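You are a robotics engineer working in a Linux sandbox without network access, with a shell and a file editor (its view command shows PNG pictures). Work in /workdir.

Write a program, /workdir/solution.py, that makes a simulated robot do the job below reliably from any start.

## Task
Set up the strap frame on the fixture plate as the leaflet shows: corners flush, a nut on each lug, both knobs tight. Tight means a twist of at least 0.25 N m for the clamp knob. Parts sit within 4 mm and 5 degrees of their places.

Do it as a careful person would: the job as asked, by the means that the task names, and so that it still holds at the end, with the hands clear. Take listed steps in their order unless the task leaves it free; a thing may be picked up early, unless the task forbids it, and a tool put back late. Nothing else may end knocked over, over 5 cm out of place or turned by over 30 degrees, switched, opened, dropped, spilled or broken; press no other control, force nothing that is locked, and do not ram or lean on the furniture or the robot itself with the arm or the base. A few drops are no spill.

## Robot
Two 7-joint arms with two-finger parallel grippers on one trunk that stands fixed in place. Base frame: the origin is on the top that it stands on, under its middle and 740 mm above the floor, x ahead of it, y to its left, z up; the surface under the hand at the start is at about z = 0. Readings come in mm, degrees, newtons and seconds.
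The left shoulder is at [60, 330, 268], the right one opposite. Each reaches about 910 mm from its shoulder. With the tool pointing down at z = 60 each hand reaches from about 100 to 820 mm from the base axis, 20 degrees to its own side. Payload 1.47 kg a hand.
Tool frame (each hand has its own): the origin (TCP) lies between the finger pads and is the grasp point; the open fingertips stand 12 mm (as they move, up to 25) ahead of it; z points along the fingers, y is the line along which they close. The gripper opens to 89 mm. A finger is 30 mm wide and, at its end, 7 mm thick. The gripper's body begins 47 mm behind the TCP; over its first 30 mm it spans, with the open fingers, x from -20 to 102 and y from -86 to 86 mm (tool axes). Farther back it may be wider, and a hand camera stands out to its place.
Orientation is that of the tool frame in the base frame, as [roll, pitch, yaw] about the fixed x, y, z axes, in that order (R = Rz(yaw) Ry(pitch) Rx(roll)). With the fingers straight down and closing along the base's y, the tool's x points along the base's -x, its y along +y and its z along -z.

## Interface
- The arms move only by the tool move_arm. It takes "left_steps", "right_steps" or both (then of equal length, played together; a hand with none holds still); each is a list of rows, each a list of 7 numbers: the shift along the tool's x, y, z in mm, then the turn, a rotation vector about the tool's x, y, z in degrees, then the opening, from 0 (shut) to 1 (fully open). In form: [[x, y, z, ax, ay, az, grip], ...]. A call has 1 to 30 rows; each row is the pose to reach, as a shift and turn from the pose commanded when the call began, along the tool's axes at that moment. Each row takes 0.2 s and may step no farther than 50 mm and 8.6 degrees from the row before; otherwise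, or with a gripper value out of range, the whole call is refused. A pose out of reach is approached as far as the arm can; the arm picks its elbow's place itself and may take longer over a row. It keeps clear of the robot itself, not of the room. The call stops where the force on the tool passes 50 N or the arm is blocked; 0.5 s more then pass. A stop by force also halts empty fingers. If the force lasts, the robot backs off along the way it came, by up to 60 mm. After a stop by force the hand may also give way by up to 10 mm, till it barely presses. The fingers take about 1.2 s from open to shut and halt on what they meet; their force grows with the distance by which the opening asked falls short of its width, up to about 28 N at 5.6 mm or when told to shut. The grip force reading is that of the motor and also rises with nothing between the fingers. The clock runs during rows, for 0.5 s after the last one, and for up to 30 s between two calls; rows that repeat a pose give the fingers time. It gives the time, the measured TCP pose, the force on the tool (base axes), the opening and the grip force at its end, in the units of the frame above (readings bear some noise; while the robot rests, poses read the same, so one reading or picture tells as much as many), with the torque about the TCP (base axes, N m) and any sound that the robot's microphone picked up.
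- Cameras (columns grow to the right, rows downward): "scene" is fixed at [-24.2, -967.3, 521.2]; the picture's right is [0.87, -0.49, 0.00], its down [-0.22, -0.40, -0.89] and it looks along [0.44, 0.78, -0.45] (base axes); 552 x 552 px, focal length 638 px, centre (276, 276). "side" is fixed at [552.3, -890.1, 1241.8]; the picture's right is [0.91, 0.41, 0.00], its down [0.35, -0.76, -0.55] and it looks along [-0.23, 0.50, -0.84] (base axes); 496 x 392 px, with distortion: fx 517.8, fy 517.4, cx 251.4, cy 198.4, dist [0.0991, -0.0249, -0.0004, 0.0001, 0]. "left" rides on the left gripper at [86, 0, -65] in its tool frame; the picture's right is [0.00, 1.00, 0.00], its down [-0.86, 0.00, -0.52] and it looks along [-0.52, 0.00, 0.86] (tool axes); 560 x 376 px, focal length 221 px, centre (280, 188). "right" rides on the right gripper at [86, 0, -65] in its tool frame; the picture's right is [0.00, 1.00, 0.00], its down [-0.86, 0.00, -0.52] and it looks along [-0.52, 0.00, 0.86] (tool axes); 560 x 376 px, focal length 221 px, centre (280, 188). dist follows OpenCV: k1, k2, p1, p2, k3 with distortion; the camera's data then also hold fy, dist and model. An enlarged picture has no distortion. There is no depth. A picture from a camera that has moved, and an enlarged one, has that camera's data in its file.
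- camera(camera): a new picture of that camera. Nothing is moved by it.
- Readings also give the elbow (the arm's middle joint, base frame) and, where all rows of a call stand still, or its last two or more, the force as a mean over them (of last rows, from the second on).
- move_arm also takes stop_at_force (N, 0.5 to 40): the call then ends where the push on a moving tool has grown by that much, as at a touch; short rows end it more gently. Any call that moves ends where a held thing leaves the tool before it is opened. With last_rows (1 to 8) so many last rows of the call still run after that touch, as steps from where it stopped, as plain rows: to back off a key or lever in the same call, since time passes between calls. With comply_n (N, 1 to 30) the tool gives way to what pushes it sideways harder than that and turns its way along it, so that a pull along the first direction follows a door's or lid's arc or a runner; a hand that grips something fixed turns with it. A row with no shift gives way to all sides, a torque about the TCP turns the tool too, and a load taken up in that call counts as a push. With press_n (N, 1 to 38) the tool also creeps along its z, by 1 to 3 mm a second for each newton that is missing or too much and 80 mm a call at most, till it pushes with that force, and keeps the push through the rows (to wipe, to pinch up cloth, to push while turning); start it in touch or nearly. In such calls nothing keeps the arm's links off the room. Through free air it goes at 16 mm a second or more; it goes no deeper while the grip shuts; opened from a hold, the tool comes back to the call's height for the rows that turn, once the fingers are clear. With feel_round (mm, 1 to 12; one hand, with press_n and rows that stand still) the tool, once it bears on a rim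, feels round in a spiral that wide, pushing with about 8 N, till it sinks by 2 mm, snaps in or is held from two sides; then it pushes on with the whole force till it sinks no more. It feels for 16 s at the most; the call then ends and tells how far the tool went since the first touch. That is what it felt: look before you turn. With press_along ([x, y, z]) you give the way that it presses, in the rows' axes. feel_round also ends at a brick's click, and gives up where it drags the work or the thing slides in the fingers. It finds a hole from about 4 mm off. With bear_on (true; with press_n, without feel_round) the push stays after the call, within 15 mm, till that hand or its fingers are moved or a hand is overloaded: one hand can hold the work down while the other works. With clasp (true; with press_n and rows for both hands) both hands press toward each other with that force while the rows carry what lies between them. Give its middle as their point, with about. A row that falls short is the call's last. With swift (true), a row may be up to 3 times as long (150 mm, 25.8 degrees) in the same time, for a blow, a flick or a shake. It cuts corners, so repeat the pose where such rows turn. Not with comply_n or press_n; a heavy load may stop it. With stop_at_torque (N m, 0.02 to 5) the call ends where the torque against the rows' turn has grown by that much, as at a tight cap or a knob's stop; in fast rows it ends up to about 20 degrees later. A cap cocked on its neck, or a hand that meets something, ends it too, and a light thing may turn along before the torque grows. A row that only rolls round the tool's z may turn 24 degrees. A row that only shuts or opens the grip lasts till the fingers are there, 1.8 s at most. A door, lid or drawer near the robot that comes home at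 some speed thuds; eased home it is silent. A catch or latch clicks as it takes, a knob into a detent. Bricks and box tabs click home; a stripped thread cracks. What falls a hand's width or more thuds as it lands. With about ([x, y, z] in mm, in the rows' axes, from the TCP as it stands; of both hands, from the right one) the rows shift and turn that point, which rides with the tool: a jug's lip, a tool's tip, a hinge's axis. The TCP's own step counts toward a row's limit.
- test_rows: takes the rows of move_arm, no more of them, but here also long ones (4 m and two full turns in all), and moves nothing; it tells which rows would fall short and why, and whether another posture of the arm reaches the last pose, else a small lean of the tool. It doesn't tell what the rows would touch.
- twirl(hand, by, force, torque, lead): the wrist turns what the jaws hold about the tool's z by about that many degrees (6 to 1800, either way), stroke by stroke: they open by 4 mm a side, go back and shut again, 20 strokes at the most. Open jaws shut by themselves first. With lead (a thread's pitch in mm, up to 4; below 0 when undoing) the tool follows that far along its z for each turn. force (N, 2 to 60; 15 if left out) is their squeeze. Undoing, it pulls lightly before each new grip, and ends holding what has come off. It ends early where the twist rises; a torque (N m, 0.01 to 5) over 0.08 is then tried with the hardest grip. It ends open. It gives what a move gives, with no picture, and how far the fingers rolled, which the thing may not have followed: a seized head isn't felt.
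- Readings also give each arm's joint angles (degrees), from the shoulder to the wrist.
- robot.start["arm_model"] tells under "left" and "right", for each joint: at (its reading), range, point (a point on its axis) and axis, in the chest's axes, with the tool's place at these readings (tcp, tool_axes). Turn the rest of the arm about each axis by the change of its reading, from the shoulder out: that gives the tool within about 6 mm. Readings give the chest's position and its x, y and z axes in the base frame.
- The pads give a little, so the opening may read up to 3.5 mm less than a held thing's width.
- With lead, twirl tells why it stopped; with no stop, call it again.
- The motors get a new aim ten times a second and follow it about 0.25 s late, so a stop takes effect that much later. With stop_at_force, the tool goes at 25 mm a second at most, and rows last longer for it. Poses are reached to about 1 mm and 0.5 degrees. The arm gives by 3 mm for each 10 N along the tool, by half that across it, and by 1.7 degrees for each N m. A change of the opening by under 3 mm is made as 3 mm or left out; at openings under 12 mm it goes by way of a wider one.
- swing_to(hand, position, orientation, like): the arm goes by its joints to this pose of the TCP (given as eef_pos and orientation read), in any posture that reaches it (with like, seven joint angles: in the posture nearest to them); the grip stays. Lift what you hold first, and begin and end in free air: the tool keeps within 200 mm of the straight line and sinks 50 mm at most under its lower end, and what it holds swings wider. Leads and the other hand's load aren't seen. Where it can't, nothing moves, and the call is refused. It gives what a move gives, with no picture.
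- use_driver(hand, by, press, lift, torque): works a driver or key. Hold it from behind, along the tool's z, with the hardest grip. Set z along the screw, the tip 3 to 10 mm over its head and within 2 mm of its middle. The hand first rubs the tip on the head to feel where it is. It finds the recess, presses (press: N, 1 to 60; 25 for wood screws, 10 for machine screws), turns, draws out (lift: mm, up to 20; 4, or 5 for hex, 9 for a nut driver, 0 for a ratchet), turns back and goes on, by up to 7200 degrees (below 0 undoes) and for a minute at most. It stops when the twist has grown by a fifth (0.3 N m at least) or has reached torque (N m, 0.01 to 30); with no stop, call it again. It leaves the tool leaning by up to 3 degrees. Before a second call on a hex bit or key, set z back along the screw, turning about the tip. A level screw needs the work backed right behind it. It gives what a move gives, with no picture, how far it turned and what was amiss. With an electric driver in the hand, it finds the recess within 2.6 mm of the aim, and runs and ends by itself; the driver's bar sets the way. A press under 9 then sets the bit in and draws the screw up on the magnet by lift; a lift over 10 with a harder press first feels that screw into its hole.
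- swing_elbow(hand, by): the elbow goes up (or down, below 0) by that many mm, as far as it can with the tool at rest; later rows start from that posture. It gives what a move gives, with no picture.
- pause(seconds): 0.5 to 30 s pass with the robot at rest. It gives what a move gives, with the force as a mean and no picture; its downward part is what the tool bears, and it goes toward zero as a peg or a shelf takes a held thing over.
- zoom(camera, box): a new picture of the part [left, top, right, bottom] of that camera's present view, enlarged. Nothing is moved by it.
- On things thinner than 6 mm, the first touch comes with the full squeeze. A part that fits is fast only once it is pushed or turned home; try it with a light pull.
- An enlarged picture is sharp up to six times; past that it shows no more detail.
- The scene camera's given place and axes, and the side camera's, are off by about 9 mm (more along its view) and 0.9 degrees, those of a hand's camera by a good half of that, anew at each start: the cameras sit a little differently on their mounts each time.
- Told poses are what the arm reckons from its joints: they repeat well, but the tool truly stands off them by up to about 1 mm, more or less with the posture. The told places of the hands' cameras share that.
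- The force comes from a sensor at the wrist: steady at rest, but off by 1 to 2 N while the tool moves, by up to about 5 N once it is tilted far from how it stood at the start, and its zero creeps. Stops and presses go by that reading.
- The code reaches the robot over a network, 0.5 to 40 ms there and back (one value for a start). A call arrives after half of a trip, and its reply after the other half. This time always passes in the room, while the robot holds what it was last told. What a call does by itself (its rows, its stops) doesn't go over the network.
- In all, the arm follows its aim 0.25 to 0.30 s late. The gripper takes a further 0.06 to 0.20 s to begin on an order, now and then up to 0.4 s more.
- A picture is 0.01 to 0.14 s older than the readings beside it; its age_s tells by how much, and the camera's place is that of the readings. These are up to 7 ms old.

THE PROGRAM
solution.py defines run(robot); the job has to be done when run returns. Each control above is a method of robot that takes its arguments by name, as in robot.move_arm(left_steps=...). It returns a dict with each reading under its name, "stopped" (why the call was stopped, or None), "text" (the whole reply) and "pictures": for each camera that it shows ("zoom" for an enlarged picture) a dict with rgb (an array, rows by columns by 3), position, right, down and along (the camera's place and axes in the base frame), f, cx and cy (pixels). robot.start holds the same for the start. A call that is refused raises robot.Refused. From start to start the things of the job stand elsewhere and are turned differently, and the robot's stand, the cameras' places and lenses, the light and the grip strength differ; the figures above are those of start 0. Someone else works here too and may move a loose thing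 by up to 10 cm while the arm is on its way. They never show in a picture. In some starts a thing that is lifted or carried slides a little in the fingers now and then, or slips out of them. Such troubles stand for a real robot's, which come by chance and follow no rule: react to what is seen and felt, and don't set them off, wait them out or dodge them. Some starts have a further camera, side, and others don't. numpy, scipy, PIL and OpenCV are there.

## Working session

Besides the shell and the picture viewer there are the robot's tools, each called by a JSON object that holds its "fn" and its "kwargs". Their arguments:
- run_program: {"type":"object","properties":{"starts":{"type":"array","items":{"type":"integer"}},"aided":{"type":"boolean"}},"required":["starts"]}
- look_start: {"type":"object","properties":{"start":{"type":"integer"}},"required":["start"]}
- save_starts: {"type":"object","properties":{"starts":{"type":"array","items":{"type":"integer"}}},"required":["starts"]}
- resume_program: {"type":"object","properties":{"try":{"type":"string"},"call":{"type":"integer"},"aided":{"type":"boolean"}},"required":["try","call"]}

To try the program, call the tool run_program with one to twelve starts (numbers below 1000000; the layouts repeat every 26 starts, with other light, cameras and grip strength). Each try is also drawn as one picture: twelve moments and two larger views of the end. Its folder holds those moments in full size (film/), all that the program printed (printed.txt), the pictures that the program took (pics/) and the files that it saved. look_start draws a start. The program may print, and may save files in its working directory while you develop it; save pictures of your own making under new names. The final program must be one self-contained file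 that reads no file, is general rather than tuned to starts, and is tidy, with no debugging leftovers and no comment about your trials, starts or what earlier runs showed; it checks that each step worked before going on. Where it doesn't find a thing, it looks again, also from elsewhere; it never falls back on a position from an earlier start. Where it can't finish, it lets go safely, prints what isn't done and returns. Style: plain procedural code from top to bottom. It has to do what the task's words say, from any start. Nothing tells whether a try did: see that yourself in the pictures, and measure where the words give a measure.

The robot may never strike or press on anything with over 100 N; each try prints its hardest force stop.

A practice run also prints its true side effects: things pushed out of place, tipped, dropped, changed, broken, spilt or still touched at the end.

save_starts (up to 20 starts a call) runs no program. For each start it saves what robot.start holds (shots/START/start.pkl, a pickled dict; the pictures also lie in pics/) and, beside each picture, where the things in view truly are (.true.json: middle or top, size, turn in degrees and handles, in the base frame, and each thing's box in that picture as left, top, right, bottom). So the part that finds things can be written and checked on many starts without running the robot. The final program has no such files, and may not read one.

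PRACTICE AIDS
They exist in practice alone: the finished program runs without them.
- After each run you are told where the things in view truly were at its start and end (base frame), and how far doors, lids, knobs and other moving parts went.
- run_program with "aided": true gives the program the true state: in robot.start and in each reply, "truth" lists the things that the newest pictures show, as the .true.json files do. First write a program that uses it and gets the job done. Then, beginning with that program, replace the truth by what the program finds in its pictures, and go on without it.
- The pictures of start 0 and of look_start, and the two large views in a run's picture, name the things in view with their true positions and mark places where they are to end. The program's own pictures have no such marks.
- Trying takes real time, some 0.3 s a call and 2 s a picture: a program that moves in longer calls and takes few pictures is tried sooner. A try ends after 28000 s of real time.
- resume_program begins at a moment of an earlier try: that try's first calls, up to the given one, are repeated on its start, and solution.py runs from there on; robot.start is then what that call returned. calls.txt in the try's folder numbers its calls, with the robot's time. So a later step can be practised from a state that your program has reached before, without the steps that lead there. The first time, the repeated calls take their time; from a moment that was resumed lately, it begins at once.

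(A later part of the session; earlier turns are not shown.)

```bash
cd /workdir && head -22 runs/050_start297/printed.txt | cut -c1-200; grep -h "^ *[0-9]* *[0-9]* plan washer" runs/04[0-8]*/say.txt | cut -c1-200 | tail -40; grep -l "GONE stop pin" runs/*/say.txt | tr '\n' ' '
cat > solution.py <<'E'
import numpy as np
def run(robot):
    s = robot.start
    print(s['right_eef_pos'], s['right_orientation'], s['right_contact_force'], s['right_grip_width'])
    z = s['right_eef_pos'][2]
    r = robot.move_arm(right_steps=[[0,0,2.5*k,0,0,0,0] for k in range(1,7)], stop_at_force=7)
    for k in range(14):
        t = robot.camera(camera='scene')['truth']
        print(r['right_eef_pos'], r['right_contact_force'], r['right_moment'], r['stopped'], [(x['name'][:5], x['centre'], x['yaw']) for x in t if x['name'] in ('stop pin','thick washer','clamp bar')])
        if r['right_contact_force'][2] > 12: break
        r = robot.move_arm(right_steps=[[0,0,1,0,0,0,0]])
E
```

```text
t: 954.7
left_eef_pos: [60.8, 770.9, 260.4]
left_orientation: [179.9, 0.0, 170.0]
left_contact_force: [-0.1, -0.4, 0.1]
left_moment: [0.08, -0.03, 0.02]
left_grip_width: 0.0
left_grip_force: 22.9
left_joint angles: [-87.9, -6.7, -1.9, 119.0, -0.3, 67.6, 80.3]
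left_elbow: [59.0, 348.3, 565.2]
right_eef_pos: [330.8, 128.8, 78.4]
right_orientation: [-180.0, -0.2, 60.0]
right_contact_force: [0.4, 0.0, 2.2]
right_moment: [0.02, 0.05, 0.0]
right_grip_width: 28.1
right_grip_force: 27.7
right_joint angles: [30.8, 26.4, 31.0, 112.6, -18.6, 45.7, 12.2]
right_elbow: [193.0, -219.8, 510.1]
right joints allow a turn about the tool's z of: [180.0, -210.0]
chest position: [-0.0, -0.1, 267.9]
chest axes: [[1.0, 0.0, 0.0], [0.0, 1.0, 0.0], [0.0, 0.0, 1.0]]
stopped in row 9 (right hand): the force on the tool changed by as much as was asked; the commanded pose now lies on the row's line, as far along as the tool got
{'name': 'stop pin', 'centre': [490.0, 178.0, 13.0], 'size': [25.0, 25.0, 42.0], 'yaw': -82.0, 'tilt': 87, 'foot_top_z': [-1.0, 27.0]}
 128   176 plan washer [410.1 -372.3 15.0|y-0.9 L0.0] 0s right cost 1.2 w28 pick [410.1 -372.3 38.1|y89.1 L0.0] -> [330.2 30.1 53.0|y-120.0 L0.0] tool [330.2 30.1 76.2|y-120.0 L0.0] open 42/42 hover 2
 164   238 plan washer [410.1 -422.6 15.0|y-0.1 L0.0] 0s right cost 1.0 w28 pick [410.1 -422.6 38.1|y89.9 L0.0] -> [330.2 -69.9 53.0|y-135.0 L0.0] tool [330.2 -69.9 76.2|y-135.0 L0.0] open 42/42 hover
 416  1364 plan washer [408.8 -472.7 15.0|y0.9 L0.0] 0s right cost 1.2 w28 pick [408.8 -472.7 38.1|y-269.1 L0.0] -> [330.0 -70.4 54.2|y-135.0 L0.0] tool [330.0 -70.4 77.4|y-135.0 L0.0] open 42/42 hove
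 451  1488 plan washer [408.9 -523.0 15.0|y2.9 L0.0] 0s right cost 1.3 w28 pick [408.9 -523.0 38.1|y-267.1 L0.0] -> [330.0 -170.4 54.2|y-150.0 L0.0] tool [330.0 -170.4 77.4|y-150.0 L0.0] open 42/42 ho
1014  1580 plan washer [410.3 -373.2 15.0|y0.4 L0.0] 0s right cost 1.2 w28 pick [410.3 -373.2 38.1|y-269.6 L0.0] -> [330.7 29.3 53.0|y-120.0 L0.0] tool [330.7 29.3 76.1|y-120.0 L0.0] open 42/42 hover 
1051  1627 plan washer [410.2 -423.4 15.0|y0.7 L0.0] 1s right cost 0.9 w28 pick [410.2 -423.4 38.1|y-269.3 L0.0] -> [330.7 -70.7 53.0|y-135.0 L0.0] tool [330.7 -70.7 76.1|y-135.0 L0.0] open 42/42 hove
 647  1147 plan washer [412.5 -372.9 15.0|y-0.6 L0.0] 0s right cost 1.2 w28 pick [412.5 -372.9 38.1|y89.4 L0.0] -> [332.0 29.6 53.1|y-120.0 L0.0] tool [332.0 29.6 76.2|y-120.0 L0.0] open 42/42 hover 2
 683  1203 plan washer [412.7 -423.3 15.0|y1.3 L0.0] 0s right cost 1.0 w28 pick [412.7 -423.3 38.1|y-268.7 L0.0] -> [332.1 -70.4 53.1|y-135.0 L0.0] tool [332.1 -70.4 76.2|y-135.0 L0.0] open 42/42 hove
1016  1588 plan washer [360.6 -421.6 15.0|y-1.1 L0.0] 0s right cost 1.5 w28 pick [360.6 -421.6 38.1|y88.9 L0.0] -> [280.6 -19.4 53.3|y-120.0 L0.0] tool [280.6 -19.4 76.5|y-120.0 L0.0] open 42/42 hover
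1053  1634 plan washer [360.6 -471.8 15.0|y-0.5 L0.0] 0s right cost 1.4 w28 pick [360.6 -471.8 38.1|y89.5 L0.0] -> [280.7 -119.4 53.3|y-135.0 L0.0] tool [280.7 -119.4 76.5|y-135.0 L0.0] open 42/42 hov
 692  1270 plan washer [410.1 -272.3 15.0|y0.4 L0.0] 0s right cost 1.5 w28 pick [410.1 -272.3 38.1|y-89.6 L0.0] -> [330.4 129.6 53.0|y-120.0 L0.0] tool [330.4 129.6 76.1|y-120.0 L0.0] open 42/42 hover
 757  1347 plan washer [409.9 -322.4 15.0|y0.6 L0.0] 0s right cost 1.0 w28 pick [409.9 -322.4 38.1|y-89.4 L0.0] -> [330.4 29.6 53.0|y-120.0 L0.0] tool [330.4 29.6 76.1|y-120.0 L0.0] open 42/42 hover 2
 660  1129 plan washer [411.6 -272.5 15.0|y0.4 L0.0] 0s right cost 1.2 w28 pick [411.6 -272.5 38.1|y-89.6 L0.0] -> [331.2 129.7 53.0|y-120.0 L0.0] tool [331.2 129.7 76.2|y-120.0 L0.0] open 42/42 hover
 687  1170 plan washer [411.7 -322.8 15.0|y-1.1 L0.0] 0s right cost 1.0 w28 pick [411.7 -322.8 38.1|y-91.1 L0.0] -> [331.3 29.7 53.0|y-120.0 L0.0] tool [331.3 29.7 76.2|y-120.0 L0.0] open 42/42 hover 
1311  1874 plan washer [410.9 -372.5 15.0|y2.8 L0.0] 0s right cost 1.2 w28 pick [410.9 -372.5 38.1|y-267.2 L0.0] -> [330.8 29.5 52.6|y-120.0 L0.0] tool [330.8 29.5 75.8|y-120.0 L0.0] open 42/42 hover 
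1348  1913 plan washer [410.7 -422.7 15.0|y3.3 L0.0] 0s right cost 1.0 w28 pick [410.7 -422.7 38.1|y-266.7 L0.0] -> [330.8 -70.5 52.6|y-135.0 L0.0] tool [330.8 -70.5 75.8|y-135.0 L0.0] open 42/42 hove
 908  1488 plan washer [411.0 -273.3 15.0|y0.6 L0.0] 0s right cost 1.2 w28 pick [411.0 -273.3 38.1|y-89.4 L0.0] -> [331.7 128.8 53.0|y-120.1 L0.0] tool [331.7 128.8 76.1|y-120.1 L0.0] open 42/42 hover
 965  1543 plan washer [411.0 -323.2 15.0|y-1.8 L0.0] 0s right cost 1.0 w28 pick [411.0 -323.2 38.1|y-91.8 L0.0] -> [331.6 28.8 53.0|y-120.1 L0.0] tool [331.6 28.8 76.1|y-120.1 L0.0] open 42/42 hover 
1100  1632 plan washer [409.5 -372.7 15.0|y-4.4 L0.0] 0s right cost 1.3 w28 pick [409.5 -372.7 38.1|y-259.4 L0.0] -> [330.7 29.5 52.9|y-120.1 L0.0] tool [330.7 29.5 76.1|y-120.1 L0.0] open 42/42 hover
1137  1680 plan washer [409.4 -422.7 15.0|y-0.1 L0.0] 0s right cost 1.0 w28 pick [409.4 -422.7 38.1|y89.9 L0.0] -> [330.6 -70.5 52.9|y-135.1 L0.0] tool [330.6 -70.5 76.1|y-135.1 L0.0] open 42/42 hover
 897  1456 plan washer [411.9 -371.1 15.0|y-1.2 L0.0] 0s right cost 1.2 w28 pick [411.9 -371.1 38.1|y88.8 L0.0] -> [331.4 30.6 53.0|y-120.0 L0.0] tool [331.4 30.6 76.1|y-120.0 L0.0] open 42/42 hover 2
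 934  1503 plan washer [411.6 -421.1 15.0|y0.2 L0.0] 0s right cost 1.0 w28 pick [411.6 -421.1 38.1|y-269.8 L0.0] -> [331.3 -69.4 53.0|y-135.0 L0.0] tool [331.3 -69.4 76.1|y-135.0 L0.0] open 42/42 hove
 732  1231 plan washer [409.9 -171.0 15.0|y0.0 L0.0] 0s right cost 1.7 w28 pick [409.9 -171.0 38.1|y-90.0 L0.0] -> [330.3 230.3 53.0|y-120.0 L0.0] tool [330.3 230.3 76.1|y-120.0 L0.0] open 42/42 hover
 767  1285 plan washer [409.9 -221.1 15.0|y0.2 L0.0] 1s right cost 1.2 w28 pick [409.9 -221.1 38.1|y-89.8 L0.0] -> [330.2 130.3 53.0|y-120.0 L0.0] tool [330.2 130.3 76.1|y-120.0 L0.0] open 42/42 hover
 781  1291 plan washer [410.5 -370.3 15.0|y1.0 L0.0] 0s right cost 1.0 w28 pick [410.5 -370.3 38.1|y-269.0 L0.0] -> [330.5 30.8 52.9|y-119.9 L0.0] tool [330.5 30.8 76.1|y-119.9 L0.0] open 42/42 hover 
 809  1333 plan washer [410.6 -420.3 15.0|y0.6 L0.0] 1s right cost 1.0 w28 pick [410.6 -420.3 38.1|y-269.4 L0.0] -> [330.6 -69.2 52.9|y-134.9 L0.0] tool [330.6 -69.2 76.1|y-134.9 L0.0] open 42/42 hove
 840  1432 plan washer [409.6 -473.0 15.0|y0.3 L0.0] 0s right cost 0.9 w28 pick [409.6 -473.0 38.1|y-269.7 L0.0] -> [330.1 -70.6 53.3|y-135.0 L0.0] tool [330.1 -70.6 76.5|y-135.0 L0.0] open 42/42 hove
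 869  1469 plan washer [409.4 -523.0 15.0|y0.9 L0.0] 0s right cost 1.2 w28 pick [409.4 -523.0 38.1|y-269.1 L0.0] -> [330.1 -170.6 53.3|y-150.0 L0.0] tool [330.1 -170.6 76.5|y-150.0 L0.0] open 42/42 ho
runs/024_start62/say.txt runs/026_start79/say.txt runs/026_start82/say.txt runs/026_start85/say.txt runs/028_start137/say.txt 
```

{"fn": "resume_program", "kwargs": {"try": "049_start297", "call": 767, "aided": true}}

```text
start 297: the program ran to its end; ended at 961 s after 22 calls; force stops 0; side effects: fx bar0 is still touched; fx washer0 is still touched; picture: runs/051_start297/film.png
truly, at the start (base frame, mm): stop pin middle [216.0, -370.0, 21.0], turned 132.0 degrees; stop pin middle [437.0, -426.0, 21.0], turned -166.0 degrees; stop pin middle [585.0, -186.0, 21.0], turned 81.0 degrees; stop pin middle [39.0, -111.0, 21.0], turned 25.0 degrees; locating pin middle [215.0, -120.0, 24.0], turned -125.0 degrees; strap lug middle [410.0, -151.0, 18.0], turned -90.0 degrees; weld nut middle [527.0, 76.0, 5.0], turned -77.0 degrees; long frame tube middle [169.0, 141.0, 13.0], turned -99.0 degrees; short frame tube middle [238.0, 480.0, 13.0], turned 177.0 degrees; clamp bar middle [597.0, 412.0, 5.0], turned -166.0 degrees; thick washer middle [411.0, -272.0, 18.0], turned -90.0 degrees; locating pin middle [520.0, -345.0, 24.0], turned 93.0 degrees; strap lug middle [411.0, -214.0, 18.0], turned -90.0 degrees; weld nut middle [476.0, 71.0, 5.0], turned -160.0 degrees; long frame tube middle [368.0, 410.0, 13.0], turned -93.0 degrees; short frame tube middle [240.0, 300.0, 13.0], turned 37.0 degrees
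truly, at the end (base frame, mm): stop pin middle [406.0, 155.0, 27.0], turned 74.0 degrees; stop pin middle [406.0, 5.0, 27.0], turned -101.0 degrees; stop pin middle [256.0, 5.0, 27.0], turned 125.0 degrees; stop pin middle [256.0, 155.0, 27.0], turned 79.0 degrees; locating pin middle [306.0, -45.0, 28.0], turned -106.0 degrees; strap lug middle [356.0, 205.0, 21.0], turned -90.0 degrees; weld nut middle [306.0, -45.0, 29.0], turned -30.0 degrees; long frame tube middle [381.0, 79.0, 31.0], turned -90.0 degrees; short frame tube middle [331.0, 171.0, 31.0], turned 90.0 degrees; clamp bar middle [332.0, 130.0, 48.0], turned 90.0 degrees; thick washer middle [331.0, 130.0, 58.0], turned -121.0 degrees; locating pin middle [356.0, 205.0, 28.0], turned 109.0 degrees; strap lug middle [306.0, -44.0, 21.0], turned -90.0 degrees; weld nut middle [356.0, 205.0, 29.0], turned 150.0 degrees; long frame tube middle [280.0, 80.0, 31.0], turned 90.0 degrees; short frame tube middle [331.0, -11.0, 31.0], turned 90.0 degrees
56.0, 155.0, 27.0], 79.0), ('clamp', [332.0, 130.0, 48.0], 90.0), ('thick', [331.0, 130.0, 59.0], -121.0)]
[330.7, 128.5, 79.4] [0.6, 0.1, 0.5] [-0.02, 0.09, 0.0] None [('stop ', [406.0, 155.0, 27.0], 74.0), ('stop ', [406.0, 5.0, 27.0], -101.0), ('stop ', [256.0, 5.0, 27.0], 125.0), ('stop ', [256.0, 155.0, 27.0], 79.0), ('clamp', [332.0, 130.0, 48.0], 90.0), ('thick', [331.0, 130.0, 59.0], -121.0)]
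[330.5, 128.3, 78.4] [0.4, -0.2, 0.5] [0.03, 0.05, 0.01] None [('stop ', [406.0, 155.0, 27.0], 74.0), ('stop ', [406.0, 5.0, 27.0], -101.0), ('stop ', [256.0, 5.0, 27.0], 125.0), ('stop ', [256.0, 155.0, 27.0], 79.0), ('clamp', [332.0, 130.0, 48.0], 90.0), ('thick', [331.0, 130.0, 58.0], -121.0)]
[330.7, 128.6, 78.2] [0.5, -0.9, 3.2] [0.02, 0.15, 0.02] None [('stop ', [406.0, 155.0, 27.0], 74.0), ('stop ', [406.0, 5.0, 27.0], -101.0), ('stop ', [256.0, 5.0, 27.0], 125.0), ('stop ', [256.0, 155.0, 27.0], 79.0), ('clamp', [332.0, 130.0, 48.0], 90.0), ('thick', [331.0, 130.0, 58.0], -121.0)]
[330.8, 128.8, 78.2] [0.0, -1.8, 5.3] [-0.02, 0.18, 0.03] None [('stop ', [406.0, 155.0, 27.0], 74.0), ('stop ', [406.0, 5.0, 27.0], -101.0), ('stop ', [256.0, 5.0, 27.0], 125.0), ('stop ', [256.0, 155.0, 27.0], 79.0), ('clamp', [332.0, 130.0, 48.0], 90.0), ('thick', [332.0, 130.0, 58.0], -121.0)]
[330.8, 128.8, 78.2] [-0.8, -3.2, 7.5] [-0.03, 0.19, 0.02] None [('stop ', [406.0, 155.0, 27.0], 74.0), ('stop ', [406.0, 5.0, 27.0], -101.0), ('stop ', [256.0, 5.0, 27.0], 125.0), ('stop ', [256.0, 155.0, 27.0], 79.0), ('clamp', [332.0, 130.0, 48.0], 90.0), ('thick', [332.0, 130.0, 58.0], -121.0)]
[330.8, 128.8, 78.2] [-1.2, -4.4, 9.6] [-0.06, 0.22, 0.02] None [('stop ', [406.0, 155.0, 27.0], 74.0), ('stop ', [406.0, 5.0, 27.0], -101.0), ('stop ', [256.0, 5.0, 27.0], 125.0), ('stop ', [256.0, 155.0, 27.0], 79.0), ('clamp', [332.0, 130.0, 48.0], 90.0), ('thick', [332.0, 130.0, 58.0], -121.0)]
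[330.8, 128.8, 78.2] [-2.0, -5.4, 11.7] [-0.08, 0.21, 0.01] None [('stop ', [406.0, 155.0, 27.0], 74.0), ('stop ', [406.0, 5.0, 27.0], -101.0), ('stop ', [256.0, 5.0, 27.0], 125.0), ('stop ', [256.0, 155.0, 27.0], 79.0), ('clamp', [332.0, 130.0, 48.0], 90.0), ('thick', [331.0, 130.0, 58.0], -121.0)]
[330.8, 128.8, 78.2] [-2.2, -6.5, 13.7] [-0.1, 0.26, 0.03] None [('stop ', [406.0, 155.0, 27.0], 74.0), ('stop ', [406.0, 5.0, 27.0], -101.0), ('stop ', [256.0, 5.0, 27.0], 125.0), ('stop ', [256.0, 155.0, 27.0], 79.0), ('clamp', [332.0, 130.0, 48.0], 90.0), ('thick', [331.0, 130.0, 58.0], -121.0)]
```

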